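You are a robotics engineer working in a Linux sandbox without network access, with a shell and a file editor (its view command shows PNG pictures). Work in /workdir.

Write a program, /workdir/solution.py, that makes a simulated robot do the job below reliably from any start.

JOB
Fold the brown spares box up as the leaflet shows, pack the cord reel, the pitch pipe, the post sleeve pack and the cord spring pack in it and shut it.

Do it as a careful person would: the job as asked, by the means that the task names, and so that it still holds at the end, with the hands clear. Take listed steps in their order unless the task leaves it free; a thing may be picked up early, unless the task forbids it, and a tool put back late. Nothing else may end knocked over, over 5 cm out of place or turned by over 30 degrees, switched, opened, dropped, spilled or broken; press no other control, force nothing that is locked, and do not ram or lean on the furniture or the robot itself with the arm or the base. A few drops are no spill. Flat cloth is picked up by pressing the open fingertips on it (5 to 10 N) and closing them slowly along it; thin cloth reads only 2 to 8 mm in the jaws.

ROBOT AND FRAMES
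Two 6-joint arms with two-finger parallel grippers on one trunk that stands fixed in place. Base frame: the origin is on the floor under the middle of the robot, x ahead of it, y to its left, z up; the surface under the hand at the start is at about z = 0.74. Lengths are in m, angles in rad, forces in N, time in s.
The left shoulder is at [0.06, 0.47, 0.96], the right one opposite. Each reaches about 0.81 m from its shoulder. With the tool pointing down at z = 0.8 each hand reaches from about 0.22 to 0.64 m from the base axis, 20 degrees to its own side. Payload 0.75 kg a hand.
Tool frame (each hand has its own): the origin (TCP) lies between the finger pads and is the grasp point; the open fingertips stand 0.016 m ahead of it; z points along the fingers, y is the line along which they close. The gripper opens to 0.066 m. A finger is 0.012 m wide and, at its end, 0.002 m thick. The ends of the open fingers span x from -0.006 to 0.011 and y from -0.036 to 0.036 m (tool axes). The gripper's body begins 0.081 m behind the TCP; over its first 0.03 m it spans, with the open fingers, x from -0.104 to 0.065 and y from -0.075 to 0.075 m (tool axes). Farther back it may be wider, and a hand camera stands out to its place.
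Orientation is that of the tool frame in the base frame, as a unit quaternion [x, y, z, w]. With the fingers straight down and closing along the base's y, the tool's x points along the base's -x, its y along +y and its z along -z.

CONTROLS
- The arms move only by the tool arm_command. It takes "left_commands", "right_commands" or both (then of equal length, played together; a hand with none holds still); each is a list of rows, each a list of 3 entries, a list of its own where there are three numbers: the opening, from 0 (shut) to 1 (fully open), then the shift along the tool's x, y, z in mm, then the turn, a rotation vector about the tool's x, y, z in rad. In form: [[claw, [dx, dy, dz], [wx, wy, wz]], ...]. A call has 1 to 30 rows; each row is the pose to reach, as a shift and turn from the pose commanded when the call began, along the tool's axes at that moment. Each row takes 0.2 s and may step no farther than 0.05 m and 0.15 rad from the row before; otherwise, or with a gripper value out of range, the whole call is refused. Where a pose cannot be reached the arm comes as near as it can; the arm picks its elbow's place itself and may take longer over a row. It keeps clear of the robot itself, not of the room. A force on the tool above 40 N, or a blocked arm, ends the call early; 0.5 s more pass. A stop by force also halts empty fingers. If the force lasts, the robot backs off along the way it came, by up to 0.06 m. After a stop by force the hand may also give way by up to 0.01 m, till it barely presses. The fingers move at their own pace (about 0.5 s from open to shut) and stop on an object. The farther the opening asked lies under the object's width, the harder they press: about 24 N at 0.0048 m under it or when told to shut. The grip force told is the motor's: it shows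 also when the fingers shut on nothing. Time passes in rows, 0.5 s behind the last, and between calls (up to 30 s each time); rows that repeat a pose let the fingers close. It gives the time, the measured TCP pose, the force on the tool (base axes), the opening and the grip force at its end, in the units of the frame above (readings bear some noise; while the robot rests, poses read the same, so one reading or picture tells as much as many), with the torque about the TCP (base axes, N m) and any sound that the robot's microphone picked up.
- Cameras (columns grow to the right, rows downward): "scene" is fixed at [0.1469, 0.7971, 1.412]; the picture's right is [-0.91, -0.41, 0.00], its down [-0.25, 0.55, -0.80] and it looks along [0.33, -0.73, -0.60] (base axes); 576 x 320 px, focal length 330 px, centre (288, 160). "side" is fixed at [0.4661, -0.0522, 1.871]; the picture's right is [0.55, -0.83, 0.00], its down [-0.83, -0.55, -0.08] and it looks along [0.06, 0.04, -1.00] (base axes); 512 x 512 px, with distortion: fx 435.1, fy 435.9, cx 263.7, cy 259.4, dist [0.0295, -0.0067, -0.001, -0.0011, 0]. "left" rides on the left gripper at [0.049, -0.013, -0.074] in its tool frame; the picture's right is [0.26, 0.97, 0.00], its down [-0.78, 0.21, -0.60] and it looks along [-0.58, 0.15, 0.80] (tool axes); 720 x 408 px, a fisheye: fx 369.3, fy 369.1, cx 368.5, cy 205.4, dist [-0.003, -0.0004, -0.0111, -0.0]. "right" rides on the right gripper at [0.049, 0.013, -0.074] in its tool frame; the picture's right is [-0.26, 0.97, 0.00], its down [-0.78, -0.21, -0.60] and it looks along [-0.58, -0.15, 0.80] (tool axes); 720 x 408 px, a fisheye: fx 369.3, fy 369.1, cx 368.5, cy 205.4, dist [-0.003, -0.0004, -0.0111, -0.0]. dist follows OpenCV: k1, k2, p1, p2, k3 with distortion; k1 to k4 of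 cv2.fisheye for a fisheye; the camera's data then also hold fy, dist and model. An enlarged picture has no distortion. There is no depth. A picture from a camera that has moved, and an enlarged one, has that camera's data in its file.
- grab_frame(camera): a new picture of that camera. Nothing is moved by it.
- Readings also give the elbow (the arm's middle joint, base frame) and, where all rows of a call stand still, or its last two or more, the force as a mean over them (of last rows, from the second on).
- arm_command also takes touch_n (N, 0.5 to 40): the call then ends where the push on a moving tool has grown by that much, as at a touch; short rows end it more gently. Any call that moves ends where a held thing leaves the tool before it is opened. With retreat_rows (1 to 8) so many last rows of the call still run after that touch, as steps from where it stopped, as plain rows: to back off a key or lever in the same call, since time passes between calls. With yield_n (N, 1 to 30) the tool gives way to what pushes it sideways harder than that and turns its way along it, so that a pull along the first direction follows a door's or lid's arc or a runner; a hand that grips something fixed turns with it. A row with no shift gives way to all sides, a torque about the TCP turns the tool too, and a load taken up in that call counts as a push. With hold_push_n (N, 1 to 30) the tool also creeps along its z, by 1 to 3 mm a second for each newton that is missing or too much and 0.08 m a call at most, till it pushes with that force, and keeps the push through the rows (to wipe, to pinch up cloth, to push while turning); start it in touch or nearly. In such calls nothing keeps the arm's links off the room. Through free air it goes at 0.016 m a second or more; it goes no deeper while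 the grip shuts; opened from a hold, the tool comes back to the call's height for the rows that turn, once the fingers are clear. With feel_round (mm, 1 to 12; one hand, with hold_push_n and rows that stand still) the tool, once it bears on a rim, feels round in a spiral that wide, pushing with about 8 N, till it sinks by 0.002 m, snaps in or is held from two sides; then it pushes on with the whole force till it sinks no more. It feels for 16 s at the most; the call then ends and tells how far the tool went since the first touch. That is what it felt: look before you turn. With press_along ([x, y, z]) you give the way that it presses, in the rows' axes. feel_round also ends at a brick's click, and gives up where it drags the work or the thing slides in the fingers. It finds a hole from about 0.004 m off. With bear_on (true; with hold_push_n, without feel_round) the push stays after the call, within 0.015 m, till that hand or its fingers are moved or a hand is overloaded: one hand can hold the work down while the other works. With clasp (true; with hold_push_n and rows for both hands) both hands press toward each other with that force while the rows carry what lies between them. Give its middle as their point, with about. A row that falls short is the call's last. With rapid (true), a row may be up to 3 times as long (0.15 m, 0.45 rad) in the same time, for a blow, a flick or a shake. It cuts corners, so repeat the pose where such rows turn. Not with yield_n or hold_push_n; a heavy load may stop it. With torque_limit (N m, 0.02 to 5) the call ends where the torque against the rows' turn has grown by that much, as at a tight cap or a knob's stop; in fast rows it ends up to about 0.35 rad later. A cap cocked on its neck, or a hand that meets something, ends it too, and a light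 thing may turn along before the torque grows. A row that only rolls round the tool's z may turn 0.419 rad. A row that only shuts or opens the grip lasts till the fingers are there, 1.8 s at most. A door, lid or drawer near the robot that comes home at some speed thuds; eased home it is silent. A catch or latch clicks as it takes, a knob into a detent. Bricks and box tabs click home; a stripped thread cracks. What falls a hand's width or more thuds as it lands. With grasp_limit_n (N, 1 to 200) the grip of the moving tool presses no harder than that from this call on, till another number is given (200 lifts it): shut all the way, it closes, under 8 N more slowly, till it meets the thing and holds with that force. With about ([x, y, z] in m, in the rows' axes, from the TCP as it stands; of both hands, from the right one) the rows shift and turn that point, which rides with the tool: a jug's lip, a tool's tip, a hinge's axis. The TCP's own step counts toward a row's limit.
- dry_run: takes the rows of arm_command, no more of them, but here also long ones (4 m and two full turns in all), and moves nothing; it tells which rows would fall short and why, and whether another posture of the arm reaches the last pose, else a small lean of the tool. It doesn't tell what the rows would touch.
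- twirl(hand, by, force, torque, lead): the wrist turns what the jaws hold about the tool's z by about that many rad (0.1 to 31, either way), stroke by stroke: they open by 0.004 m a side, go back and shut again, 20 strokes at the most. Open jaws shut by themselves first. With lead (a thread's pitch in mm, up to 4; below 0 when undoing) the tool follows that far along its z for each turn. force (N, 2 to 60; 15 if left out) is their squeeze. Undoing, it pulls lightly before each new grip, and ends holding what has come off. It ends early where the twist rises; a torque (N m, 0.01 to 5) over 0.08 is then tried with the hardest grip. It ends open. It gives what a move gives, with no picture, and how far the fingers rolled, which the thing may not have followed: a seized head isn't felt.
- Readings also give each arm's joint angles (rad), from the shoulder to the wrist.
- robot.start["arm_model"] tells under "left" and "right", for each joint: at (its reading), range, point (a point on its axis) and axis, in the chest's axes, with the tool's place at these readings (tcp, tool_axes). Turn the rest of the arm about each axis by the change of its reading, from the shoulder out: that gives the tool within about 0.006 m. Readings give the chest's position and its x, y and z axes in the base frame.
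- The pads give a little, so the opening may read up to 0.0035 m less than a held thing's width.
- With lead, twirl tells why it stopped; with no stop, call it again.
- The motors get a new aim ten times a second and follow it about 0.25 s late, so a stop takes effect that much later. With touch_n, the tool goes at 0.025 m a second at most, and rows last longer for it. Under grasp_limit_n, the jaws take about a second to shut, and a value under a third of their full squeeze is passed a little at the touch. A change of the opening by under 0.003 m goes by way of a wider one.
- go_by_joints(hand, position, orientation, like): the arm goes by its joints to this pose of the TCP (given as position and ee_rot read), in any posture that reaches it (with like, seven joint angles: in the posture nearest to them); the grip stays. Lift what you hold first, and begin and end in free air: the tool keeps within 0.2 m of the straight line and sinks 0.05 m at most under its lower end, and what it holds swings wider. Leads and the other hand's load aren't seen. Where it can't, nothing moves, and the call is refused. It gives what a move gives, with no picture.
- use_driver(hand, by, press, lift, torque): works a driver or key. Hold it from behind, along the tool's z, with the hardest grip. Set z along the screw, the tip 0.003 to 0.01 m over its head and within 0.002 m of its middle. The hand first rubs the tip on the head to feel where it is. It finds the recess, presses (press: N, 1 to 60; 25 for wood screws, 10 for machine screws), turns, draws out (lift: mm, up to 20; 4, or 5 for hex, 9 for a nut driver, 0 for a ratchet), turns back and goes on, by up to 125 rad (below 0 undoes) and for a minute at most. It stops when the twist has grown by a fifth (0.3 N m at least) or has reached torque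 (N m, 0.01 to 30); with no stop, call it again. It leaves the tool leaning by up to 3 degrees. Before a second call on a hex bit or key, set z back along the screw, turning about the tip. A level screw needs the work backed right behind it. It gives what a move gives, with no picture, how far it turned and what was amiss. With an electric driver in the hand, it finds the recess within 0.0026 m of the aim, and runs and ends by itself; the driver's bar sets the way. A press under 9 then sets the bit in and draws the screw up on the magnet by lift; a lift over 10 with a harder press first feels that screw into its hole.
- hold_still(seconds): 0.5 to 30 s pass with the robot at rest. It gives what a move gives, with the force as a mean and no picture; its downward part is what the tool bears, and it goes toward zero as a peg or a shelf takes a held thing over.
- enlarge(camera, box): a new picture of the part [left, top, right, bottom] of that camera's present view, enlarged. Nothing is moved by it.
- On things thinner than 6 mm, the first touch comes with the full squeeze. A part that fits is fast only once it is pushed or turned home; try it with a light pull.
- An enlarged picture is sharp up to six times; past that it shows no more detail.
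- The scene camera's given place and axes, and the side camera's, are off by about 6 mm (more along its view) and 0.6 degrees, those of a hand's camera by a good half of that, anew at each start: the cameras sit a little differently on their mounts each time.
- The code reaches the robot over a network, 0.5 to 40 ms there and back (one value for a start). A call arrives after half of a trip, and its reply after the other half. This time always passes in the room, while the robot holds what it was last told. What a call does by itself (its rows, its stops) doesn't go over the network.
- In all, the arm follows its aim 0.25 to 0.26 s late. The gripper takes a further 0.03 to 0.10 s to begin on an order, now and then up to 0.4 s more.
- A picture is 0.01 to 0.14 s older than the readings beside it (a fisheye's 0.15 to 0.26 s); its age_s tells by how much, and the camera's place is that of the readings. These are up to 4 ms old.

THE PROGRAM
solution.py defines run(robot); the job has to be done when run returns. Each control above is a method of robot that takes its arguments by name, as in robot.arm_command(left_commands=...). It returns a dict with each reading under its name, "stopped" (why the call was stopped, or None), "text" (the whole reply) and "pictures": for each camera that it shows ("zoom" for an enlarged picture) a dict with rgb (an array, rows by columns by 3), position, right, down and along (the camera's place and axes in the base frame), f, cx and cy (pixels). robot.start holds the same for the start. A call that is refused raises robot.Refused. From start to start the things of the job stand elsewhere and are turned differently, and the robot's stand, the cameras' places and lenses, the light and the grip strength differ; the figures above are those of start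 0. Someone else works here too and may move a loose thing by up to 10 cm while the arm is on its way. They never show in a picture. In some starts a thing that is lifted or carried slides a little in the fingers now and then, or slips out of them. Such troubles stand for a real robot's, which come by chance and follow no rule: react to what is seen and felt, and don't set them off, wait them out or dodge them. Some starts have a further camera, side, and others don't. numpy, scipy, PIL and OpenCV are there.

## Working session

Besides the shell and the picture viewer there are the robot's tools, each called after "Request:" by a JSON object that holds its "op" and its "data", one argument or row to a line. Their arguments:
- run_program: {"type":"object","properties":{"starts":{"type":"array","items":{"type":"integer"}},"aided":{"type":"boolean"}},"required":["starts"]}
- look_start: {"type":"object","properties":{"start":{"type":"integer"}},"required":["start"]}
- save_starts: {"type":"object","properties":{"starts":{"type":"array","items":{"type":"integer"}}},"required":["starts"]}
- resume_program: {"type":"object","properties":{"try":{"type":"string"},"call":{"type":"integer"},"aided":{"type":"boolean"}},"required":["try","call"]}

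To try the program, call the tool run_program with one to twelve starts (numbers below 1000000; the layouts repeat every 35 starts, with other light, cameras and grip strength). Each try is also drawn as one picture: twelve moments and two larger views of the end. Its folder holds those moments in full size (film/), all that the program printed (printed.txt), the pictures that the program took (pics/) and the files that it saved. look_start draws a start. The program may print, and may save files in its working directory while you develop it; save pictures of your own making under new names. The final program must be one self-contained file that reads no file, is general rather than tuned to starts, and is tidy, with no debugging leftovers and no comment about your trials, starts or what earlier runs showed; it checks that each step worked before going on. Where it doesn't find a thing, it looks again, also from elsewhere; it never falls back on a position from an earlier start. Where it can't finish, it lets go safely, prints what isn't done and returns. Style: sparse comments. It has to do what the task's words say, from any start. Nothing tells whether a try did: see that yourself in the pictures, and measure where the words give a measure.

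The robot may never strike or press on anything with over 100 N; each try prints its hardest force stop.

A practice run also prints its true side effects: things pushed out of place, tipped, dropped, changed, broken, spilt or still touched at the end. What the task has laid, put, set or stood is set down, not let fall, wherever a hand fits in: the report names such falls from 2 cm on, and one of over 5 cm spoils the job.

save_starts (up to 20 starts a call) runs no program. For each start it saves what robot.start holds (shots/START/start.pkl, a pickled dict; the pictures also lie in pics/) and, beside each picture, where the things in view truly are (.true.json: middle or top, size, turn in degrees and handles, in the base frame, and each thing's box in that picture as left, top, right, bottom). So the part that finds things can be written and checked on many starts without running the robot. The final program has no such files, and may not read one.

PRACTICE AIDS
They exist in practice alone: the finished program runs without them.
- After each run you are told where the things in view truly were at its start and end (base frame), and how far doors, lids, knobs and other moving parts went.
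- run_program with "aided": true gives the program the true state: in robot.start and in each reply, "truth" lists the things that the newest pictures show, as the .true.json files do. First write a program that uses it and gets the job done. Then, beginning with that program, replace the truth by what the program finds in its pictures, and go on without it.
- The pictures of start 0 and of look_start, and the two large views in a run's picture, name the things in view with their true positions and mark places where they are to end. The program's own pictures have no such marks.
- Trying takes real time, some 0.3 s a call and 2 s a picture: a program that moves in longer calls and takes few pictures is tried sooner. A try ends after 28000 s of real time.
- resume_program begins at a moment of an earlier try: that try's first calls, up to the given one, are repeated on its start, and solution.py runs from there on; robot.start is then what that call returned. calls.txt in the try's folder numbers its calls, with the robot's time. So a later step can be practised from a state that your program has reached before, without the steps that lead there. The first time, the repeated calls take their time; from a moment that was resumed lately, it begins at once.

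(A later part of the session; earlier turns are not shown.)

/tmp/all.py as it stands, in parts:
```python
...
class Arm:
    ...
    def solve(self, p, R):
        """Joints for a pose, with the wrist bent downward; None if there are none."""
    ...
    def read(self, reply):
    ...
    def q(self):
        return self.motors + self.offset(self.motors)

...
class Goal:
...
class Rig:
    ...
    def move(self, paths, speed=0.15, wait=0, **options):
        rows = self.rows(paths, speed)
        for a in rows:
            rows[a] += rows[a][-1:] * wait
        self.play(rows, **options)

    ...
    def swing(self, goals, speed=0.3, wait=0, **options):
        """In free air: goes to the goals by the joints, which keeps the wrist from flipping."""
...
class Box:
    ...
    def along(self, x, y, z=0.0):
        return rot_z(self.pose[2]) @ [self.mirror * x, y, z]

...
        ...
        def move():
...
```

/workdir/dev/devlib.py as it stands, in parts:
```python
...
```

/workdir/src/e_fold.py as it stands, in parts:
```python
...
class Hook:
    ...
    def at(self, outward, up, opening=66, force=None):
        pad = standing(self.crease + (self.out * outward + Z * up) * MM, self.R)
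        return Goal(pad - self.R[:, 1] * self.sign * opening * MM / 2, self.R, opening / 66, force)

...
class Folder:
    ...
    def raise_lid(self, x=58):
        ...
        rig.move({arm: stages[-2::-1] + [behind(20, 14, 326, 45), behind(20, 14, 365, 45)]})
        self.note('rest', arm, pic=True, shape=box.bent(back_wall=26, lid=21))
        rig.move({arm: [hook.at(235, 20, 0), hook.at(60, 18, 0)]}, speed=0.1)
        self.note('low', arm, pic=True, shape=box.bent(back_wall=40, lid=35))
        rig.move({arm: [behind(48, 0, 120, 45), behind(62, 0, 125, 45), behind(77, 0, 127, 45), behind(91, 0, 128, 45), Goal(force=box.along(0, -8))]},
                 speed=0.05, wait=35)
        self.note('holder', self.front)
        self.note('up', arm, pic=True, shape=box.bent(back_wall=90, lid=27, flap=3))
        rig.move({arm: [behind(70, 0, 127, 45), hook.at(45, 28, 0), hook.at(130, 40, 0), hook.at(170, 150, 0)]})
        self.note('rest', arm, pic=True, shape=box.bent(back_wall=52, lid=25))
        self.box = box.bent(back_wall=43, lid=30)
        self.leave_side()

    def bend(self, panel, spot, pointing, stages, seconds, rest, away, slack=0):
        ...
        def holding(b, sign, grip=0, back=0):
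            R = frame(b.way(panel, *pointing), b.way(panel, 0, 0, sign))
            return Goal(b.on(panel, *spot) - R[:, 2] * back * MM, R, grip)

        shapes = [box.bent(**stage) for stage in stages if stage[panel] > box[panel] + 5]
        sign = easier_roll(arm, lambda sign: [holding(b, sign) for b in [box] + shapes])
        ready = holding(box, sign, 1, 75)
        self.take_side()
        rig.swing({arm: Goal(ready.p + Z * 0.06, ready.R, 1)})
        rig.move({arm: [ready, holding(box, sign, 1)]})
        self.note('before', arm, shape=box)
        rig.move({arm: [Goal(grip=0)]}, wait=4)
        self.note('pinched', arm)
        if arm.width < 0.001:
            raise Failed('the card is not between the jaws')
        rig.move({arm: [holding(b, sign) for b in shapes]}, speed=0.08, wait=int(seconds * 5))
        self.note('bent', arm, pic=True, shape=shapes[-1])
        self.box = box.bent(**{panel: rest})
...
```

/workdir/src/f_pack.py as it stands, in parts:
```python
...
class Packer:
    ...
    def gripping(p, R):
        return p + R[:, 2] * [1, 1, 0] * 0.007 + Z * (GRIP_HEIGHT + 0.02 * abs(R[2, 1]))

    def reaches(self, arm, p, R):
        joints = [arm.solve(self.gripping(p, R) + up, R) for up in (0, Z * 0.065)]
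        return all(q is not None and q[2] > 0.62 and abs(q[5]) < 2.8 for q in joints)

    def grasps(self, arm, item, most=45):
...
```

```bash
                hand = item.p + A([R[:, 1] * s * (item.size[1] / 2 + 0.012) for s in (1, -1)] + [R @ [0.055, 0, -0.09]])
                room = np.linalg.norm(hand[:, None] - others, axis=2).min()
                cost = abs(lean) + 3 * abs(tilt) + 2 * abs(arm.solve(item.p, R)[5]) + 1500 * max(0, 0.025 - room)
                found.append((cost, len(found), R))
        return [R for *_, R in sorted(found)]

    def hover(self, arm, item, R):
        """Looks at the thing from close by. Tells whether it lies where it was thought to."""
        rig, was = self.rig, item.p
        rig.travel({arm: Goal(self.gripping(item.p, R) + R @ [0.018, 0, -0.075], R, 1)}, height=0.12)
        rig.move({arm: [Goal()]}, wait=1)
        if not item.find([rig.look(arm)]):
            item.p = None
            raise Failed(f'the {item.name} is not where it was')
        return np.linalg.norm(item.p - was) < 0.015

    def carry(self, item, plan, clear, floor=0.0):
        """plan() gives the arm, the grasp, the place, and the turn about the vertical on the way there."""
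        rig = self.rig
        arm, R = plan()[:2]
        yaw = item.yaw
        if not self.hover(arm, item, R):
            raise Failed(f'the {item.name} has moved')
        again, R, to, turn = plan()
        if again is not arm:
            raise Failed(f'the {item.name} has moved')
        self.note(f'{item.name} seen', item, yaw)
        at, opening = self.gripping(item.p, R), min(1, (item.size[1] + 0.017) / FULL_OPEN)
        rig.swing({arm: Goal(at - R[:, 2] * 0.06, R, opening)})
        rig.go(arm, at - R[:, 2] * 0.03)
        rig.settle(arm)
        rig.go(arm, at, speed=0.06)
        rig.go(arm, grip=0, wait=4)
        self.check_grip(arm, item)
        item.p, item.yaw = None, item.yaw + turn
        down = rot_z(turn) @ R
        place = self.gripping(to, down) + Z * floor
        rig.go(arm, at + Z * 0.012, speed=0.06, carrying=True)
        rig.go(arm, at + Z * clear, speed=0.1, carrying=True)
        rig.move({arm: [Goal(place + Z * (clear - floor), down)]}, speed=0.12, carrying=True)
        rig.settle(arm, within=0.002)
        self.check_grip(arm, item)
        rig.go(arm, place, force=-Z, speed=0.06, carrying=True, wait=1)
        rig.make_up(arm, -Z, 3)
        self.check_grip(arm, item)
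        rig.go(arm, grip=(item.size[1] + 0.009) / FULL_OPEN, force=0 * Z, wait=3)
        item.p = A([*to[:2], TABLE])
        rig.go(arm, place - down[:, 2] * 0.03, speed=0.08)
        rig.rise(arm, height=0.12)

    def check_grip(self, arm, item):
        self.note(f'width {arm.width * 1000:.1f}', item)
        if not -0.006 < arm.width - item.size[1] < 0.003:
            item.p = None
            raise Failed(f'the {item.name} is not between the jaws')

    def by_nearness(self, item):
        return sorted(self.rig.arms, key=lambda a: np.linalg.norm(a.shoulder - item.p))

    def upright(self, item):
        """Whether a hand that points straight down reaches it with some way to spare."""
        arm = self.by_nearness(item)[0]
        return np.linalg.norm((item.p - arm.shoulder)[:2]) < 0.555 and bool(self.grasps(arm, item, 0))

    def set_aside(self, item, room):
        """Sets it down on the nearest cell of room where a hand can take it from above."""
        def plan():
            arm = self.by_nearness(item)[0]
            reach = np.linalg.norm((GRID - arm.shoulder)[..., :2], axis=2)
            apart = [np.linalg.norm(GRID - i.p, axis=2) > 0.095 for i in self.items if i is not item and i.p is not None]
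            spots = GRID[np.all([room, reach > 0.23, reach < 0.53, GRID[..., 1] * arm.side > 0, *apart], 0)]
            spots = spots[np.argsort(np.linalg.norm(spots - item.p, axis=1))]
            for R, to in product(self.grasps(arm, item)[:3], spots[::20]):
                turn = wrap(rad(bearing(to - arm.shoulder) - bearing(item.p - arm.shoulder)))
                if self.reaches(arm, to, rot_z(turn) @ R):
                    return arm, R, to, turn
            raise Failed(f'no place is found to set the {item.name} aside')
        self.carry(item, plan, 0.034)

    def put_in(self, item, box):
        def plan():
            taken = [i.p for i in self.items if i.packed]
            free = [p for p in (box.at(*slot) for slot in SLOTS) if all(np.linalg.norm(p - t) > 0.04 for t in taken)]
            across = box.along(1, 0) if item.round else box.along(0, 1)
            for arm in self.by_nearness(item):
                for to, R in product(sorted(free, key=lambda p: np.linalg.norm(p - arm.shoulder))[:2], self.grasps(arm, item, 0)):
                    for turn in sorted((wrap(rad(bearing(across * s) - bearing(R[:, 1]))) for s in (1, -1)), key=abs):
                        way = [(item.p + (to - item.p) * s, rot_z(turn * s) @ R) for s in np.linspace(0, 1, 9)]
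                        if all(self.reaches(arm, *pose) for pose in way) and \
                                np.abs(np.diff([arm.solve(*pose) for pose in way], axis=0)).max() < 1:
                            return arm, R, to, turn
            raise Failed(f'no hand takes the {item.name} to the box')
        self.carry(item, plan, 0.064, CARD)


E
cat > src/g_job.py <<'E'
# ---------------------------------------------------------------- the job

# x, y towards the front wall and turn of the box for each part of the work
FOLDING, RAISING, BENDING, PACKING = (0.413, 0.047, 0), (0.405, 0.047, 0), (0.372, -0.015, -10), (0.39, 0, 90)
# x, y, z, heading, lean and roll of the left hand; the right one mirrors it
SURVEY = [(0.30, 0.44, 1.04, 0, -5, 15), (0.27, 0.20, 1.04, 10, 0, 15), (0.36, 0.30, 1.04, 70, -5, 15)]
SIGHTS = [(0.415, 0.17, 1.03, -90, -5, 15), (0.33, 0.16, 0.95, 0, 0, 0), (0.30, 0.17, 0.88, -40, 25, 20),
          (0.45, 0.20, 0.86, -100, 30, -25), (0.40, 0.17, 0.93, -30, 10, 100), (0.36, 0.15, 0.84, -30, 0, -20)]
LID_PARTS = ('back_wall', 'lid', 'flap', 'far_wing', 'near_wing')


def both(rig, x, y, z, heading, lean, roll, middle=0.0):
    return {a: Goal(A([x, middle + y * a.side, z]), leaning(heading * a.side, lean, roll * a.side), 1) for a in rig.arms}


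def eye_at(arm, p, heading, lean):
    """The goal that brings a hand's camera to p."""
    R = leaning(heading, lean, 15 * arm.side)
    return Goal(p - R @ [0.046, -0.013 * arm.side, -0.09], R, 1)


class Job(Folder):
    def __init__(self, robot):
        self.rig, self.box = Rig(robot), None
        self.items = [Item(*row) for row in ITEMS]
        self.packer = Packer(self.rig, self.items)
        self.todo = 'finding the blank'

    def free_height(self):
        return max(0.12, self.box.outlines()[:, 2].max() - TABLE + 0.05) if self.box else 0.12

    def survey(self, higher=0.0):
        """Views of the whole table."""
        rig, views = self.rig, []
        rig.rise(*rig.arms, height=self.free_height())
        for k, (x, y, z, *turn) in enumerate(SURVEY):
            views += rig.look_from(both(rig, x + higher / 2, y, z + higher, *turn))
            if k < 2:
                views.append(rig.overview(GRID[::20, ::20].reshape(-1, 3)))
        return views

    def calibrate(self, views, reaches):
        """Looks at the flat blank from many postures to learn the errors of joints and cameras."""
        rig = self.rig
        for sight in SIGHTS:
            views += rig.look_from(both(rig, *sight, 0.6 * self.box.at(0, 70)[1]))
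            if sight[2] == 0.88:
                views.append(rig.overview(self.box.outlines() * 1.2 - self.box.at(0, 70) * 0.2))
        self.box, rig.errors, misses = calibrate(views, roughly(views, self.box), rig.errors, reaches)
        for arm in rig.arms:
            arm.correct(rig.errors[arm.name])
        self.note_cal(views, misses)
        return len(misses) > 500 and np.median(misses) < 1

    def find_blank(self):
        for higher in 0, 0.03, -0.04:
            views = self.survey(higher)
            Folder.__init__(self, self.rig, find_box(views, Box([0, 0, 0])))
            if misfit(views, self.box) < 0.3 and self.calibrate(views, (40, 30, 20, 12, 6, 4)):
                return views
        raise Failed('the blank is not found')

    def find(self, item, views=None):
        for higher in 0, 0.03, -0.04:
            if item.find(views or self.survey(higher)):
                return
            views = None
        raise Failed(f'the {item.name} is not found')

    def sights(self, higher):
        """Where the hands look at the box from."""
        box, up = self.box, Z * higher
        if abs(box.along(0, 1)[0]) > 0.7:
            return {a: eye_at(a, A([0.33, 0.21 * a.side, 1.13]) + up, -75 * a.side, 0) for a in self.rig.arms}
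        ahead, back = bearing(box.along(0, 1)), bearing(box.along(0, -1))
        if self.free_height() > 0.16:
            return {self.front: eye_at(self.front, box.at(0, -175, 390) + up, ahead, 10),
                    self.back: eye_at(self.back, box.at(-150, 260, 410) + up, bearing(box.along(1, -0.6)), 5)}
        box = box.moved_to(*FOLDING) if abs(box.local(box.moved_to(*FOLDING).at(0, 0))[:2]).max() > 70 else box
        return {self.front: eye_at(self.front, box.at(0, -190, 380) + up, ahead, -5),
                self.back: eye_at(self.back, box.at(0, 210, 380) + up, back, -5)}

    def measure(self, loose=()):
        """Finds the box's place and the angles of the loose creases."""
        rig, views = self.rig, []
        ears = [name for name in loose if 'ear' in name and self.box[name] > 45]
        rig.rise(*rig.arms)
        for again in range(3):
            if again:
                views += self.survey(0.02 * (again - 1))
                self.box = max(self.box, Box(find_box(views, self.box).state, self.box.mirror), key=partial(overlap, views))
            else:
                views += rig.look_from(self.sights(0))
                views.append(rig.overview(self.box.outlines() * 1.3 - self.box.at(0, 50) * 0.3))
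            seen = [name for name in loose if name not in ears]
            self.box, misses = exactly(views, roughly(views, self.box, seen), seen)
            self.box = self.box.bent(**{ear: ear_angle(views, self.box, ear)[0] for ear in ears})
            self.note_fit(views, loose, misses)
            if misfit(views, self.box) < 0.04 and np.sum(misses < 1.5) > 60:
                return views
        raise Failed('the box is not seen as it should be')

    def repeat(self, what, action, done, loose=(), place=None, tries=3):
        """Does a step, looks at the result, and does it again while that falls short."""
        self.todo, reason = what, None
        for _ in range(tries):
            if done():
                return
            if place:
                self.bring(*place)
                self.todo = what
            try:
                action()
            except Failed as failure:
                reason = failure
                self.note_failed(failure)
                self.rig.let_go(self.free_height())
            self.measure(loose)
        if not done():
            raise Failed(reason or 'it did not stay as it was put')

    def bring(self, x, y, turn, slack=1.0):
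        """Moves the box to where both hands reach what comes next."""
        def there():
            off = np.abs(self.box.pose - self.box.moved_to(x, y, turn).pose)
            return np.all(off < A([0.007, 0.015, 0.045]) * slack)

        def move():
            (self.slide if self.box['front_wall'] > 60 else self.drag)(self.box.moved_to(x, y, turn))
        self.repeat('moving the box into reach', move, there, tries=6)

    def working_room(self):
        """The cells that the blank and the low parts of the hands will pass over."""
        to, mask = self.box.moved_to(*FOLDING), np.zeros(GRID.shape[:2], np.uint8)
        for share in np.linspace(0, 1, 12):
            mask |= painted(cells(self.box.changed((to.state - self.box.state) * share).outlines()), mask.shape)
        for x, ends in ((35, 80), (-360, 0)), ((35, 80), (0, 400)), ((-170, 160), (-150, 150)):
            cv2.fillConvexPoly(mask, cv2.convexHull(cells([to.at(*corner) for corner in product(x, ends)])), 1)
        return cv2.distanceTransform(1 - mask, cv2.DIST_L2, 5) * CELL

    def handle(self, item, what, action, done):
        self.todo, reason = what, None
        for _ in range(6):
            if item.p is None:
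                self.find(item)
            if done():
                return
            try:
                action()
            except Failed as failure:
                reason = failure
                self.note_failed(failure)
                self.rig.let_go(0.12)
        raise Failed(reason or 'it did not stay where it was put')

    def clear_table(self, views):
        """Sets aside the things that lie in the way, or too far off to be taken from above."""
        for item in self.items:
            self.todo = f'finding the {item.name}'
            self.find(item, views)
        clearance = self.working_room()
        ground = from_above(views, lambda v: v.table, 0.01).astype(np.uint8)
        for item in self.items:
            cv2.circle(ground, cells(item.p).tolist(), 14, 1, -1)
        ground |= clearance == 0
        ground = cv2.morphologyEx(ground, cv2.MORPH_CLOSE, np.ones((3, 3)))
        self.room = (cv2.distanceTransform(ground, cv2.DIST_L2, 5) * CELL > 0.055) & (GRID[..., 0] > 0.25)

        def clear(item):
            return clearance[tuple(cells(item.p)[::-1])] > item.size[0] / 2 + 0.012 and self.packer.upright(item)

        for item in sorted(self.items, key=lambda i: i.p[0]):
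            self.handle(item, f'setting the {item.name} aside', partial(self.packer.set_aside, item, self.room & (clearance > 0.06)),
                        partial(clear, item))

    def fold_tray(self):
        for side, name in SIDES.items():
            self.repeat(f'lifting the {name} side', partial(self.start_side, side), lambda: self.box[name + '_side'] > 4,
                        [name + '_side'], FOLDING, 5)
        for side, name in SIDES.items():
            self.repeat(f'folding the {name} side up', partial(self.fold_side, side), lambda: self.box[name + '_side'] > 79,
                        [name + '_side', ear_name(side, 1), ear_name(side, -1)], FOLDING)
        self.fold_ears(-1)
        self.repeat('rolling the front wall over', self.roll_front, lambda: self.box['front_wall'] > 80, ['front_wall'], FOLDING)
        self.repeat('pressing the tabs home', self.press_tabs, lambda: self.rig.clicks > 1)
        self.fold_ears(1)

    def fold_ears(self, end):
        for side in SIDES:
            ear = ear_name(side, end)
            self.repeat(f'folding the {ear.replace("_", " ")} in', partial(self.fold_ear, side, end), lambda: self.box[ear] > 76,
                        [ear], FOLDING)

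    def fold_lid(self):
        self.repeat('raising the back wall', self.raise_lid, lambda: self.box['back_wall'] > 25, LID_PARTS[:3], RAISING)
        for side, name in SIDES.items():
            self.repeat(f'folding the {name} wing in', partial(self.bend_wing, side), lambda: self.box[name + '_wing'] > 80,
                        (*LID_PARTS[:3], name + '_wing'), BENDING)
        self.repeat('folding the flap in', self.bend_flap, lambda: self.box['flap'] > 45, LID_PARTS[:3], BENDING)

    def inside(self, item):
        x, y, _ = self.box.local(item.p)
        return abs(x) < 80 and abs(y) < 70

    def put_in(self, item):
        if not self.packer.upright(item):
            away = np.abs(GRID[..., 1] - self.box.pose[1]) > 0.2
            return self.packer.set_aside(item, self.room & away)
        self.packer.put_in(item, self.box)
        if not item.find(self.measure()):
            item.p = None

    def pack(self):
        self.bring(*PACKING, 1.5)
        for item in self.items:
            self.handle(item, f'packing the {item.name}', partial(self.put_in, item), partial(self.inside, item))
            item.packed = True

    def shut(self):
        def close():
            self.lower_lid()
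            self.tuck_flap()
        self.repeat('shutting the lid', close, lambda: self.box['back_wall'] + self.box['lid'] > 174, LID_PARTS[:2], BENDING)

    def begin(self):
        self.clear_table(self.find_blank())
        self.bring(*FOLDING)
        self.todo = 'measuring the blank'
        if not self.calibrate([], (15, 8, 5, 4)):
            raise Failed('its outline is not seen well enough')

    def work(self):
        for part in self.begin, self.fold_tray, self.fold_lid, self.pack, self.shut:
            part()


def run(robot):
    job = Job(robot)
    try:
        job.work()
        print('Done: the box is folded, packed and shut.')
    except (Failed, robot.Refused) as failure:
        print(f'Not done: {job.todo} and all that follows it ({failure}).')
        job.rig.let_go(job.free_height())
E
cat > dev/devlib.py <<'E'
import glob,sys,pickle,time,os,traceback
SRC=os.environ.get('SRC','/workdir/src')
exec(compile(''.join(open(f).read() for f in sorted(glob.glob(SRC+'/*.py'))),'/tmp/all.py','exec'))
from scipy.spatial import cKDTree
np.set_printoptions(precision=4,suppress=True,linewidth=200)
OPT=dict(trust=False,pics=False,notes=True,stop=None,skip=0)
def r1(v,n=1): return str(np.round(A(v,float),n).tolist()).replace(',','')
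class Spy:
    def __init__(s,robot,n=0): s.r=robot; s.start=robot.start; s.Refused=robot.Refused; s.n=n; s.truth={}; s.fresh=set(); s.clock=0; s.note(robot.start)
    def note(s,r):
        if r.get('truth'): s.fresh=set()
        for t in r.get('truth') or []:
            k=t['name'].replace('brown spares box ',''); s.truth[k]=t; s.fresh.add(k)
        for l in r.get('text','').split('\n'):
            if l and not(l.startswith(('left','right','clock','chest','taken','stops so far')) and 'short' not in l or 'times; it has' in l): print('   >>',s.n,l[:200])
        if 'clock' in r: s.clock=r['clock']
    def __getattr__(s,name):
        def f(**k):
            s.n+=1; r=getattr(s.r,name)(**k); s.note(r); return r
        return f
LONG={'right side':'side','left side':'side','right front ear':'front_ear','left front ear':'front_ear','right back ear':'back_ear','left back ear':'back_ear','front wall':'front_wall','wall top':'wall_top','inner wall':'inner_wall','back wall':'back_wall','lid':'lid','lid flap':'flap','right lid wing':'wing','left lid wing':'wing'}
def short(n): return ''.join(w[0] for w in n.split('_')).upper() if '_' in n and n not in('front_wall','far_wing') else {'front_wall':'FRONT','far_wing':'FWG'}.get(n,n)
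def true_angles(rig,mirror,fresh=True):
    out={}
    for k,t in rig.robot.truth.items():
        if k in LONG and(not fresh or k in rig.robot.fresh):
            pre=('far_' if(mirror>0)==k.startswith('right') else 'near_') if k.startswith(('left','right')) else ''
            out[pre+LONG[k]]=t['now']
    return out
def true_pose(rig):
    T=rig.robot.truth; t=T['brown spares box']; yaw=rad(t['yaw'])
    ks=[k for k in('lid flap','lid','back wall','front wall') if k in rig.robot.fresh and abs(T[k]['pivot'][2]-0.7415)<0.002]
    if ks:
        k=ks[0]; d=(A(T[k]['pivot'])-t['centre'])*(-1 if k=='front wall' else 1); y2=np.arctan2(d[1],d[0])-np.pi/2
        if abs(wrap(y2-yaw))<rad(0.8): yaw+=np.clip(wrap(y2-yaw),-rad(0.5),rad(0.5))
    return A([*t['centre'][:2],yaw])
def aided(rig): return 'brown spares box' in getattr(rig.robot,'truth',{})
def pose_err(rig,box):
    e=box.pose-true_pose(rig); e[2]=wrap(e[2]); return e*[1000,1000,57.3]
def plain(v): return(v.name,{k:x for k,x in v.data.items()},None if v.arm is None else v.motors)
def unplain(p,errors):
    arm=None
    if p[2] is not None: arm=Arm(p[0]); arm.motors=p[2]
    return View(p[1],p[0],arm,errors[p[0]])
def dump(self,kind,views,**extra):
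    rig=self.rig
    if aided(rig): extra.update(true=true_pose(rig),angles=true_angles(rig,self.box.mirror),old=true_angles(rig,self.box.mirror,False),items={n:rig.robot.truth.get(n) for n,_,_ in ITEMS})
    V=[(n,{**d,'rgb':cv2.imencode('.webp',d['rgb'],[cv2.IMWRITE_WEBP_QUALITY,101])[1]},m) for n,d,m in map(plain,views)]
    pickle.dump(dict(views=V,errors=rig.errors,state=self.box.state,mirror=self.box.mirror,todo=self.todo,**extra),open(f'{kind}_{rig.robot.n:04d}.pk','wb'))
def load(path):
    d=pickle.load(open(path,'rb')); d['views']=[unplain((n,{**p,'rgb':cv2.imdecode(p['rgb'],1)},m),d['errors']) for n,p,m in d['views']]
    d['box']=Box(d['state'],d['mirror']); return d
def _note(self,tag,arm,cam='scene',pic=False,shape=None):
    if not OPT['notes']: return
    rig=self.rig; box=self.box; p=box.local(arm.pose[0]); e=p-box.local(arm.aim[0]); more=''
    if pic and OPT['pics']: rig.overview(arm.pose[0]+A(list(product(*[(-.09,.09)]*3))))
    elif cam and OPT['pics'] and aided(rig): rig.call('grab_frame',camera='scene')
    if OPT['pics'] and aided(rig) and(cam or pic): more=' '.join(f'{short(k)}={v:.0f}' for k,v in true_angles(rig,box.mirror).items() if abs(v-box[k])>2.5)+' d'+r1(-pose_err(rig,box))
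    print(f'    [{rig.robot.n}] {tag}: p',r1(p,0),'err',r1(e),'F',r1(box.local(box.at(0,0)+arm.felt*MM),0),'w %.1f N %.0f'%(arm.width*1000,arm.squeeze),more)
def _note_near(self,views):
    b,res=exactly(views,self.box); d=self.box.local(b.at(0,0))
    print(f'    [{self.rig.robot.n}] near: misfit {misfit(views,self.box):.3f} shift',r1([*d[:2],np.degrees(b.pose[2]-self.box.pose[2])]),len(res))
    dump(self,'near',views)
def _note_cal(self,views,misses):
    rig=self.rig; print(f'  [{rig.robot.n}] cal n={len(misses)} med={np.median(misses):.2f}',r1(self.box.pose,3),'err '+r1(pose_err(rig,self.box)) if aided(rig) else '')
    for n,e in rig.errors.items(): print('     ',n,r1(e*1000,0))
    dump(self,'cal',views)
def _note_fit(self,views,loose,misses):
    rig=self.rig; b=self.box; T=true_angles(rig,b.mirror) if aided(rig) else {}
    names=[n for n in PANELS if n in loose or abs(T.get(n,b[n])-b[n])>5]
    print(f'  [{rig.robot.n}] t={rig.robot.clock:.0f} fit',r1([b.pose[0]*1000,b.pose[1]*1000,np.degrees(b.pose[2])]),'err '+r1(pose_err(rig,b)) if aided(rig) else '',' '.join(f'{short(n)}={b[n]:.0f}'+(f'({T[n]:.0f})' if n in T else '') for n in names),f'n={np.sum(misses<1.5)}/{len(misses)} mis={misfit(views,b):.3f}')
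    dump(self,'fit',views,loose=loose,before=self.__dict__.get('before'))
    if OPT['trust'] and T:
        bad={n:a for n,a in T.items() if abs(a-b[n])>7}
        if bad: print('     TRUTH used for',list(bad)); self.box=b.bent(**bad)
        if np.abs(pose_err(rig,b)*[1,1,3]).max()>9: print('     TRUTH used for pose'); e=pose_err(rig,b)/[1000,1000,57.3]; self.box=self.box.placed(b.pose-e)
def _note_failed(self,f): print(f'  [{self.rig.robot.n}] FAILED:',f)
def _note_item(self,tag,item,yaw=None):
    T=getattr(self.rig.robot,'truth',{}).get(item.name); s=''
    if yaw is not None:
        s=r1(item.p[:2],3)
        if T: s+=' err '+r1([*(item.p-T['centre'])[:2]*1000,np.degrees(wrap(2*(item.yaw-rad(T['yaw'])))/2)*(not item.round)])+f" tilt {T['tilt']}"
    if yaw is not None or OPT['notes']: print(f'    [{self.rig.robot.n}] {tag}',s)
Folder.note=_note; Folder.note_near=_note_near; Job.note_cal=_note_cal; Job.note_fit=_note_fit; Job.note_failed=_note_failed; Packer.note=_note_item
class Halt(Exception): pass
def checkpoint(job,what):
    rig=job.rig; r=rig.robot
    print(f'[{r.n}] t={r.clock:.0f} real={time.time()-T0:.0f} {what}',watched(rig))
    if isinstance(r,Spy) and not isinstance(r.r,Fake):
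        sc=rig.scene; rig.robot=None; rig.scene=plain(sc)
        pickle.dump((job,r.n,r.truth),open(f'state_{r.n:04d}.pkl','wb')); rig.robot=r; rig.scene=sc
    if OPT['stop'] and OPT['stop'] in what: raise Halt()
_repeat,_handle,_measure=Job.repeat,Job.handle,Job.measure
def repeat(self,what,action,done,*a,**k):
    def act(): checkpoint(self,what); action()
    return _repeat(self,what,act,done,*a,**k)
def handle(self,item,what,action,done):
    def act(): checkpoint(self,what); action()
    return _handle(self,item,what,act,done)
def measure(self,*a,**k):
    self.before=self.box.state; return _measure(self,*a,**k)
Job.repeat,Job.handle,Job.measure=repeat,handle,measure
T0=time.time()
def resumed(robot):
    best=[]
    for f in sorted(glob.glob('/workdir/runs/*/state_*.pkl'),reverse=True):
        job,n,truth=pickle.load(open(f,'rb'))
        if np.abs(job.rig.left.told[0]-robot.start['left_position']).sum()+np.abs(job.rig.right.told[0]-robot.start['right_position']).sum()<0.0015 and abs(job.__dict__.get('clock',robot.start['clock'])-robot.start['clock'])<12:
            print('resumed',f); job.rig.robot=Spy(robot,n); job.rig.robot.truth={**truth,**job.rig.robot.truth}; job.rig.scene=unplain(job.rig.scene,job.rig.errors); return job
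    raise RuntimeError('no state')
_cp=checkpoint
def checkpoint(job,what): job.clock=job.rig.robot.clock; _cp(job,what)
def dev_run(robot,**opt):
    OPT.update(opt); out=sys.stdout; sys.stdout=open('log.txt','w',buffering=1); end='done'
    job=resumed(robot) if robot.start['clock']>3 else Job(Spy(robot))
    parts=['begin','fold_tray','fold_lid','pack','shut']
    try:
        if OPT.get('first'): OPT['first'](job)
        for p in parts[parts.index(job.__dict__.get('part','begin')):]: job.part=p; getattr(job,p)()
        checkpoint(job,'END')
    except Halt: end='halted'
    except (Failed,robot.Refused) as f: end=f'not done: {job.todo} ({f})'; traceback.print_exc(limit=-2,file=sys.stdout); job.rig.let_go(job.free_height())
    except Exception: end='crash'; traceback.print_exc(file=sys.stdout)
    print(end,f't={job.rig.robot.clock:.0f} real={time.time()-T0:.0f}'); print(end,file=out)

def _grid(x,y,z,step=14):
    ax=[np.linspace(a,b,max(2,int(np.ceil((b-a)/step))+1)) for a,b in(x,y,z)]
    P=np.stack(np.meshgrid(*ax,indexing='ij'),-1); m=np.ones(P.shape[:3],bool); m[1:-1,1:-1,1:-1]=False
    return P[m]*MM
BODY=np.vstack([_grid((-25,22),(-75,75),(-130,-97)),_grid((-107,-55),(-22,22),(-145,-105)),_grid((-55,-25),(-15,15),(-150,-120)),_grid((27,62),(-30,30),(-125,-88)),_grid((-28,25),(-30,30),(-235,-130),20)])
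def hand_cloud(arm,q,grip):
    p,R=arm.tip(q); o=grip*33; F=[]
    for d in(0,12,25,40,55,75,97):
        w=6+min(d,60)*0.3; t=2+min(d,75)*0.38
        for s in(-1,1):
            for x in(-w,0,w): F+=[(x,s*(o+d*0.08),-d),(x,s*(o+t),-d)]
    P=np.vstack([A(F)*MM,BODY])@R.T+p
    pts=arm.chain(q)[2]; e,w=pts[2],pts[3]; ax=unit(w-e); u=unit(cross(ax,Z)); v=cross(ax,u)
    return np.vstack([P,A([e+(w-e)*s+0.035*(u*np.cos(a)+v*np.sin(a)) for s in np.linspace(0,1.08,12) for a in np.arange(6)*np.pi/3])])
def _cloud():
    K,P=[],[]
    for k,(_,_,_,o) in enumerate(PANELS.values()):
        o=A(o,np.float32)
        for x in np.arange(o[:,0].min(),o[:,0].max()+6,6):
            for y in np.arange(o[:,1].min(),o[:,1].max()+6,6):
                if cv2.pointPolygonTest(o,(float(x),float(y)),True)>-1.5: K.append(k); P.append((x,y,1.5))
    return A(K),A(P)
CLOUD=_cloud()
def watched(rig):
    w=rig.__dict__.get('watch',{}); rig.watch={}
    return ' '.join(f'{k}={v*1000:.0f}' for k,v in w.items())
_play,_swing=Rig.play,Rig.swing
def _watched(self,rows,**k):
    w=self.__dict__.setdefault('watch',{}); job=self.__dict__.get('job')
    T=cKDTree(job.box.points(*CLOUD)) if self.__dict__.get('swinging') and job and job.box else None
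    for i in range(len(next(iter(rows.values())))):
        C={a:hand_cloud(a,rows[a][i][4],rows[a][i][2]) if a in rows else hand_cloud(a,a.aim_q,a.grip) for a in self.arms}
        P=np.vstack(list(C.values()))
        for key,val in(('hands',cKDTree(C[self.left]).query(C[self.right],distance_upper_bound=0.2)[0].min()),('plat',np.hypot(np.maximum(P[:,0]-0.18,0),np.maximum(P[:,2]-0.833,0)).min()),
                       ('-foot',-(P[:,0]-(P[:,2]-TABLE)*0.45)[np.abs(P[:,1])<0.4].max(initial=0)),('low',min(c[84:,2].min() for c in C.values())-TABLE),('elbow',min(rows[a][i][4][2] for a in rows)/10),('q4',min(rows[a][i][4][4] for a in rows)/10),
                       ('box',min(T.query(C[a],distance_upper_bound=0.2)[0].min() for a in rows) if T else 9)):
            w[key]=min(w.get(key,0.999),val)
    return _play(self,rows,**k)
def _swung(self,*a,**k):
    self.swinging=True
    try: return _swing(self,*a,**k)
    finally: self.swinging=False
class Fake:
    Refused=RuntimeError
    def __init__(s,start):
        s.arms={n:Arm(n) for n in('left','right')}; s.cmd={}; s.g={}; s.n=0; s.t=0
        for n,a in s.arms.items(): s.cmd[n]=(A(start[n+'_position']),Rotation.from_quat(start[n+'_ee_rot']).as_matrix()); s.g[n]=1
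        s.start={**s.reply(),'pictures':start['pictures']}
    def reply(s):
        r={'stopped':None,'text':'','clock':s.t}
        for n,a in s.arms.items():
            p,R=s.cmd[n]; q=a.solve(p+R@TIP,R)
            if q is None: q=s.__dict__[n]
            s.__dict__[n]=q; j=np.insert(q*a.signs,2,0)
            r.update({n+'_position':p,n+'_ee_rot':Rotation.from_matrix(R).as_quat(),n+'_joint angles':j,n+'_grip_width':max(0.003,s.g[n]*0.066) if abs(s.g[n]*66-39)>0.1 else 0.044,n+'_contact_force':[0,0,0]})
        return r
    def arm_command(s,**k):
        for n in s.arms:
            if n+'_commands' in k:
                rows=k[n+'_commands']; g,d,w=rows[-1]; p,R=s.cmd[n]; s.cmd[n]=(p+R@A(d)*MM,R@rot(w)); s.g[n]=g
        s.t+=0.5+0.2*len(rows)
        return s.reply()
    def go_by_joints(s,**k): return s.reply()
def draw(v,box,e=None):
    im=v.data['rgb'][:,:,::-1].copy()
    for c in np.split(v.project(box.outlines()),np.flatnonzero(np.diff(CORNERS[0]))+1): cv2.polylines(im,[(c*16).astype(np.int32)],True,(255,255,0),1,cv2.LINE_AA,4)
    if e is not None:
        for p in e.uv: cv2.circle(im,(int(p[0]*16),int(p[1]*16)),24,(0,0,255),-1,cv2.LINE_AA,4)
    return im
def classes(v):
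    cl=v.data['rgb'][:,:,::-1]//3; cl[v.pale]=255; cl[v.card]=(0,140,255); cl[v.table]=(0,120,0); return cl
E
cat > dev/fakerun.py <<'E'
"""kinematic dry run of the whole job on saved layouts: fakerun.py starts... [-v]"""
import sys; sys.path.insert(0,'/workdir/dev')
import devlib; from devlib import *
L=pickle.load(open('/workdir/dev/layouts.pkl','rb'))
Rig.play=devlib._watched; Rig.swing=devlib._swung; OPT['notes']=False
Rig.settle=Rig.make_up=lambda *a,**k:None; Rig.look=Rig.overview=lambda *a,**k:None
Folder.approach=lambda s,g,height=0.1:s.rig.travel(g,height)
Packer.check_grip=Packer.note=lambda *a,**k:None
devlib.calibrate=lambda views,box,errors,reaches:(box,errors,np.zeros(999)); devlib.roughly=lambda v,b,*a:b; devlib.misfit=lambda *a:0
devlib.exactly=lambda v,b,*a:(b,np.zeros(999)); devlib.ear_angle=lambda v,b,e:(b[e],0); Job.note_cal=Job.note_fit=lambda *a,**k:None
Item.find=lambda s,v:s.p is not None
_pt=Folder.press_tabs
def pt(s): _pt(s); s.rig.clicks=2
Folder.press_tabs=pt
for s in [int(a) for a in sys.argv[1:] if a[0]!='-']:
    d=pickle.load(open(f'/workdir/shots/{s}/start.pkl','rb')); b=L[s]['brown spares box']
    job=Job(Spy(Fake(d))); job.rig.job=job
    devlib.find_box=lambda v,box:Box([*b['centre'][:2],rad(b['yaw'])])
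    V=[View(d['pictures'][c],c,None,np.zeros(6)) for c in('scene','side')]
    def fa(views,shows,h=0):
        m=np.any([sample(shows(v),v.project(GRID+Z*h)) for v in V],0).astype(np.uint8)
        n,lab,st,_=cv2.connectedComponentsWithStats(cv2.morphologyEx(m,cv2.MORPH_OPEN,np.ones((5,5))))
        pts=np.argwhere(np.isin(lab,np.flatnonzero(st[:,4]>400)[1:]))[:,::-1].astype(np.int32); return cv2.fillConvexPoly(m*0,cv2.convexHull(pts),1)>0
    devlib.from_above=fa
    for i in job.items: i.p=A([*L[s][i.name]['centre'][:2],TABLE]); i.yaw=rad(L[s][i.name]['yaw'])
    print('start',s)
    _carry=Packer.__dict__.get('_c',Packer.carry); Packer._c=_carry
    def carry(self,item,plan,*a):
        arm,R,to,turn=plan(); print('     ',item.name,r1(item.p[:2],2),'->',r1(to[:2],2),'lean %.0f tilt %.0f turn %.0f'%(np.degrees(np.arccos(-R[2,2])),np.degrees(np.arcsin(R[2,1])),np.degrees(turn))); _carry(self,item,plan,*a)
    Packer.carry=carry
    try:
        if '-p' in sys.argv: job.begin(); job.box=job.box.bent(front_wall=90,wall_top=90,inner_wall=90,far_side=90,near_side=90,back_wall=35,lid=27,flap=60,far_wing=90,near_wing=90).moved_to(*PACKING); job.pack()
        else: job.work()
        checkpoint(job,'END')
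    except Failed as f: print('FAILED',job.todo,f); traceback.print_exc(limit=-4)
E
cat src/*.py > /tmp/all.py; time python3 dev/fakerun.py 5
```

```text
start 5
[10] t=32 real=1 setting the post sleeve pack aside hands=90 plat=89 -foot=-447 low=162 elbow=84 q4=48 box=99Traceback (most recent call last):
  File "/workdir/dev/fakerun.py", line 33, in <module>
    else: job.work()
          ~~~~~~~~^^
  File "/tmp/all.py", line 1585, in work
    part()
    ~~~~^^
  File "/tmp/all.py", line 1577, in begin
    self.clear_table(self.find_blank())
    ~~~~~~~~~~~~~~~~^^^^^^^^^^^^^^^^^^^
  File "/tmp/all.py", line 1524, in clear_table
    self.handle(item, f'setting the {item.name} aside', partial(self.packer.set_aside, item, self.room & (clearance > 0.06)),
    ~~~~~~~~~~~^^^^^^^^^^^^^^^^^^^^^^^^^^^^^^^^^^^^^^^^^^^^^^^^^^^^^^^^^^^^^^^^^^^^^^^^^^^^^^^^^^^^^^^^^^^^^^^^^^^^^^^^^^^^^^
                partial(clear, item))
                ^^^^^^^^^^^^^^^^^^^^^
  File "/workdir/dev/devlib.py", line 99, in handle
    return _handle(self,item,what,act,done)
  File "/tmp/all.py", line 1500, in handle
    action()
    ~~~~~~^^
  File "/workdir/dev/devlib.py", line 98, in act
    def act(): checkpoint(self,what); action()
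                                      ~~~~~~^^
  File "/tmp/all.py", line 1334, in set_aside
    self.carry(item, plan, 0.034)
    ~~~~~~~~~~^^^^^^^^^^^^^^^^^^^
  File "/workdir/dev/fakerun.py", line 29, in carry
    arm,R,to,turn=plan(); print('     ',item.name,r1(item.p[:2],2),'->',r1(to[:2],2),'lean %.0f tilt %.0f turn %.0f'%(np.degrees(np.arccos(-R[2,2])),np.degrees(np.arcsin(R[2,1])),np.degrees(turn))); _carry(self,item,plan,*a)
                  ~~~~^^
  File "/tmp/all.py", line 1329, in plan
    for R, to in product(self.grasps(arm, item)[:3], spots[::20]):
                         ~~~~~~~~~~~^^^^^^^^^^^
  File "/tmp/all.py", line 1259, in grasps
    cost = abs(lean) + 3 * abs(tilt) + 2 * abs(arm.solve(item.p, R)[5]) + 1500 * max(0, 0.025 - room)
                                               ~~~~~~~~~~~~~~~~~~~~^^^
TypeError: 'NoneType' object is not subscriptable

real	0m1.276s
user	0m1.191s
sys	0m0.175s
```

```bash
cd /workdir; python3 - <<'E'
s=open('/workdir/src/f_pack.py').read()
s=s.replace('''    def reaches(self, arm, p, R):
        joints = [arm.solve(self.gripping(p, R) + up, R) for up in (0, Z * 0.065)]
        return all(q is not None and q[2] > 0.62 and abs(q[5]) < 2.8 for q in joints)
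''','''    def joints(self, arm, p, R):
        return arm.solve(self.gripping(p, R), R)

    def reaches(self, arm, p, R):
        joints = [self.joints(arm, p + Z * up, R) for up in (0, 0.065, 0.12)]
        return all(q is not None and q[2] > 0.55 and abs(q[5]) < 2.8 for q in joints)
''').replace("abs(arm.solve(item.p, R)[5])","abs(self.joints(arm, item.p, R)[5])").replace("[arm.solve(*pose) for pose in way]","[self.joints(arm, *pose) for pose in way]")
open('/workdir/src/f_pack.py','w').write(s)
E
cat src/*.py > /tmp/all.py; wc -l /tmp/all.py; time python3 dev/fakerun.py 5 2>&1 | tail -60
```

```text
1598 /tmp/all.py
Traceback (most recent call last):
  File "/tmp/all.py", line 1588, in work
    part()
    ~~~~^^
  File "/tmp/all.py", line 1551, in fold_lid
    self.repeat(f'folding the {name} wing in', partial(self.bend_wing, side), lambda: self.box[name + '_wing'] > 80,
    ~~~~~~~~~~~^^^^^^^^^^^^^^^^^^^^^^^^^^^^^^^^^^^^^^^^^^^^^^^^^^^^^^^^^^^^^^^^^^^^^^^^^^^^^^^^^^^^^^^^^^^^^^^^^^^^^
  File "/workdir/dev/devlib.py", line 96, in repeat
    return _repeat(self,what,act,done,*a,**k)
  File "/tmp/all.py", line 1474, in repeat
    raise Failed(reason or 'it did not stay as it was put')
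devlib.Failed: the right hand does not reach [ 0.497 -0.22   1.02 ]
start 5
[10] t=32 real=1 setting the post sleeve pack aside hands=90 plat=89 -foot=-447 low=162 elbow=84 q4=48 box=99
      post sleeve pack [0.32 -0.3] -> [0.3 -0.34] lean 0 tilt 0 turn -5
[25] t=50 real=1 setting the cord spring pack aside hands=144 plat=40 -foot=-377 low=93 elbow=152 q4=44 box=100
      cord spring pack [0.39 -0.31] -> [0.39 -0.37] lean 0 tilt 0 turn -9
[39] t=65 real=1 moving the box into reach hands=999 plat=113 -foot=-421 low=93 elbow=201 q4=59 box=93
[51] t=96 real=2 lifting the far side hands=57 plat=89 -foot=-476 low=80 elbow=76 q4=49 box=97
[64] t=118 real=2 lifting the near side hands=49 plat=150 -foot=-595 low=33 elbow=76 q4=23 box=85
[77] t=138 real=2 folding the far side up hands=14 plat=19 -foot=-400 low=43 elbow=76 q4=48 box=95
[86] t=160 real=3 folding the near side up hands=26 plat=128 -foot=-589 low=34 elbow=76 q4=52 box=60
[95] t=181 real=3 folding the far front ear in hands=6 plat=20 -foot=-498 low=34 elbow=76 q4=66 box=63
[105] t=205 real=3 folding the near front ear in hands=49 plat=158 -foot=-545 low=38 elbow=76 q4=58 box=60
[117] t=240 real=4 rolling the front wall over hands=55 plat=62 -foot=-457 low=38 elbow=76 q4=41 box=57
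[136] t=273 real=4 pressing the tabs home hands=22 plat=212 -foot=-545 low=24 elbow=76 q4=74 box=49
[143] t=282 real=5 folding the far back ear in hands=62 plat=168 -foot=-420 low=142 elbow=76 q4=105 box=48
[155] t=319 real=5 folding the near back ear in hands=41 plat=158 -foot=-552 low=27 elbow=76 q4=61 box=59
[167] t=355 real=6 moving the box into reach hands=32 plat=62 -foot=-449 low=27 elbow=76 q4=42 box=56
[176] t=367 real=6 raising the back wall hands=67 plat=248 -foot=-538 low=80 elbow=77 q4=87 box=50
[198] t=420 real=6 moving the box into reach hands=68 plat=217 -foot=-535 low=35 elbow=93 q4=54 box=6
[207] t=432 real=7 folding the far wing in hands=148 plat=216 -foot=-530 low=80 elbow=83 q4=86 box=50
  [211] FAILED: the right hand does not reach [ 0.497 -0.22   1.02 ]
[219] t=445 real=7 folding the far wing in hands=170 plat=216 -foot=-512 low=80 elbow=64 q4=102 box=50
  [223] FAILED: the right hand does not reach [ 0.497 -0.22   1.02 ]
[231] t=457 real=7 folding the far wing in hands=168 plat=216 -foot=-512 low=80 elbow=64 q4=102 box=50
  [235] FAILED: the right hand does not reach [ 0.497 -0.22   1.02 ]
FAILED folding the far wing in the right hand does not reach [ 0.497 -0.22   1.02 ]
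real	0m7.627s
user	0m7.579s
sys	0m0.253s
```

```bash
cd /workdir; python3 - <<'E'
s=open('/workdir/src/e_fold.py').read()
s=s.replace("rig.swing({arm: Goal(ready.p + Z * 0.06, ready.R, 1)})\n        rig.move({arm: [ready, holding(box, sign, 1)]})","rig.swing({arm: Goal(ready.p + Z * 0.055 + box.along(0, 0.06), ready.R, 1)})\n        rig.move({arm: [ready, holding(box, sign, 1)]})")
s=s.replace("hook.at(130, 40, 0), hook.at(170, 150, 0)]})","hook.at(130, 40, 0), hook.at(190, 150, 0), hook.at(190, 270, 0)]})")
open('/workdir/src/e_fold.py','w').write(s)
s=open('/workdir/dev/devlib.py').read()
s=s.replace("for key,val in(('hands',","for key,val in(('handsS' if self.__dict__.get('swinging') else 'hands',")
s=s.replace("""    print(f'[{r.n}] t={r.clock:.0f} real={time.time()-T0:.0f} {what}',watched(rig))""","""    w=watched(rig)
    if w: print('        ',w)
    print(f'[{r.n}] t={r.clock:.0f} real={time.time()-T0:.0f} {what}')""")
open('/workdir/dev/devlib.py','w').write(s)
E
cat src/*.py > /tmp/all.py; time python3 dev/fakerun.py 5 2>&1 | awk '/^\[/{printf "\n%s",$0;next}{printf " |%s",$0}' | sed 's/  */ /g; s/real=[0-9]* //' | tail -42
```

```text
 |Traceback (most recent call last): | File "/tmp/all.py", line 1464, in repeat | self.bring(*place) | ~~~~~~~~~~^^^^^^^^ | File "/tmp/all.py", line 1484, in bring | self.repeat('moving the box into reach', move, there, tries=6) | ~~~~~~~~~~~^^^^^^^^^^^^^^^^^^^^^^^^^^^^^^^^^^^^^^^^^^^^^^^^^^^ | File "/workdir/dev/devlib.py", line 98, in repeat | return _repeat(self,what,act,done,*a,**k) | File "/tmp/all.py", line 1474, in repeat | raise Failed(reason or 'it did not stay as it was put') |devlib.Failed: the left hand does not reach [0.425 0.088 0.769] |start 5 | handsS=90 plat=89 -foot=-447 low=162 elbow=84 q4=48 box=99
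[10] t=32 setting the post sleeve pack aside | post sleeve pack [0.32 -0.3] -> [0.3 -0.34] lean 0 tilt 0 turn -5 | hands=144 plat=40 -foot=-377 low=93 elbow=152 q4=44 box=100 handsS=157
[25] t=50 setting the cord spring pack aside | cord spring pack [0.39 -0.31] -> [0.39 -0.37] lean 0 tilt 0 turn -9 | handsS=999 plat=113 -foot=-421 low=93 elbow=201 q4=59 box=93 hands=999
[39] t=65 moving the box into reach | handsS=57 plat=89 -foot=-476 low=80 elbow=76 q4=49 box=97 hands=109
[51] t=96 lifting the far side | handsS=49 plat=150 -foot=-595 low=33 elbow=76 q4=23 box=85 hands=99
[64] t=118 lifting the near side | handsS=14 plat=19 -foot=-400 low=43 elbow=76 q4=48 box=95 hands=45
[77] t=138 folding the far side up | handsS=26 plat=128 -foot=-589 low=34 elbow=76 q4=52 box=60 hands=39
[86] t=160 folding the near side up | handsS=6 plat=20 -foot=-498 low=34 elbow=76 q4=66 box=63 hands=45
[95] t=181 folding the far front ear in | handsS=53 plat=158 -foot=-545 low=38 elbow=76 q4=58 box=60 hands=49
[105] t=205 folding the near front ear in | handsS=55 plat=62 -foot=-457 low=38 elbow=76 q4=41 box=57 hands=76
[117] t=240 rolling the front wall over | handsS=22 plat=212 -foot=-545 low=24 elbow=76 q4=74 box=49 hands=30
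[136] t=273 pressing the tabs home | handsS=62 plat=168 -foot=-420 low=142 elbow=76 q4=105 box=48 hands=107
[143] t=282 folding the far back ear in | handsS=57 plat=158 -foot=-552 low=27 elbow=76 q4=61 box=59 hands=41
[155] t=319 folding the near back ear in | handsS=32 plat=62 -foot=-449 low=27 elbow=76 q4=42 box=56 hands=41
[167] t=355 moving the box into reach | handsS=67 plat=248 -foot=-538 low=80 elbow=77 q4=87 box=50 hands=140
[176] t=367 raising the back wall | handsS=68 plat=217 -foot=-535 low=35 elbow=93 q4=54 box=50 hands=69
[198] t=421 moving the box into reach | handsS=148 plat=216 -foot=-530 low=80 elbow=83 q4=86 box=50 hands=200
[207] t=434 folding the far wing in | handsS=72 plat=151 -foot=-517 low=80 elbow=60 q4=80 box=50 hands=47
[225] t=471 folding the near wing in | handsS=110 plat=59 -foot=-512 low=80 elbow=83 q4=75 box=50 hands=79
[244] t=511 folding the flap in | handsS=113 plat=55 -foot=-512 low=80 elbow=83 q4=75 box=50 hands=95
[261] t=541 moving the box into reach | handsS=107 plat=66 -foot=-512 low=80 elbow=85 q4=33 box=50 hands=999
[270] t=558 packing the cord reel | cord reel [0.35 0.38] -> [0.36 0.04] lean 0 tilt 0 turn 20 | handsS=78 plat=99 -foot=-412 low=93 elbow=118 q4=51 box=67 hands=79
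[285] t=582 packing the pitch pipe | pitch pipe [0.54 0.36] -> [0.42 0.04] lean 0 tilt 0 turn 20 | handsS=83 plat=182 -foot=-598 low=93 elbow=84 q4=95 box=22 hands=92
[300] t=605 packing the post sleeve pack | post sleeve pack [0.3 -0.34] -> [0.36 -0.04] lean 0 tilt 0 turn -4 | handsS=65 plat=40 -foot=-384 low=93 elbow=118 q4=44 box=106 hands=77
[315] t=626 packing the cord spring pack | cord spring pack [0.39 -0.37] -> [0.42 -0.04] lean 0 tilt 0 turn 26 | handsS=60 plat=131 -foot=-452 low=93 elbow=84 q4=59 box=52 hands=92
[330] t=647 moving the box into reach | [334] FAILED: the left hand does not reach [0.425 0.088 0.769] | handsS=92 plat=20 -foot=-345 low=75 elbow=132 q4=66 box=50 hands=80
[344] t=666 moving the box into reach | [348] FAILED: the left hand does not reach [0.425 0.088 0.769] | handsS=87 plat=20 -foot=-345 low=75 elbow=131 q4=66 box=50 hands=80
[358] t=686 moving the box into reach | [362] FAILED: the left hand does not reach [0.425 0.088 0.769] | handsS=92 plat=20 -foot=-345 low=75 elbow=132 q4=66 box=50 hands=80
[372] t=705 moving the box into reach | [376] FAILED: the left hand does not reach [0.425 0.088 0.769] | handsS=87 plat=20 -foot=-345 low=75 elbow=131 q4=66 box=50 hands=80
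[386] t=724 moving the box into reach | [390] FAILED: the left hand does not reach [0.425 0.088 0.769] | handsS=92 plat=20 -foot=-345 low=75 elbow=132 q4=66 box=50 hands=80
[400] t=744 moving the box into reach | [404] FAILED: the left hand does not reach [0.425 0.088 0.769] |FAILED moving the box into reach the left hand does not reach [0.425 0.088 0.769]
real	0m11.387s
user	0m11.366s
sys	0m0.227s
```

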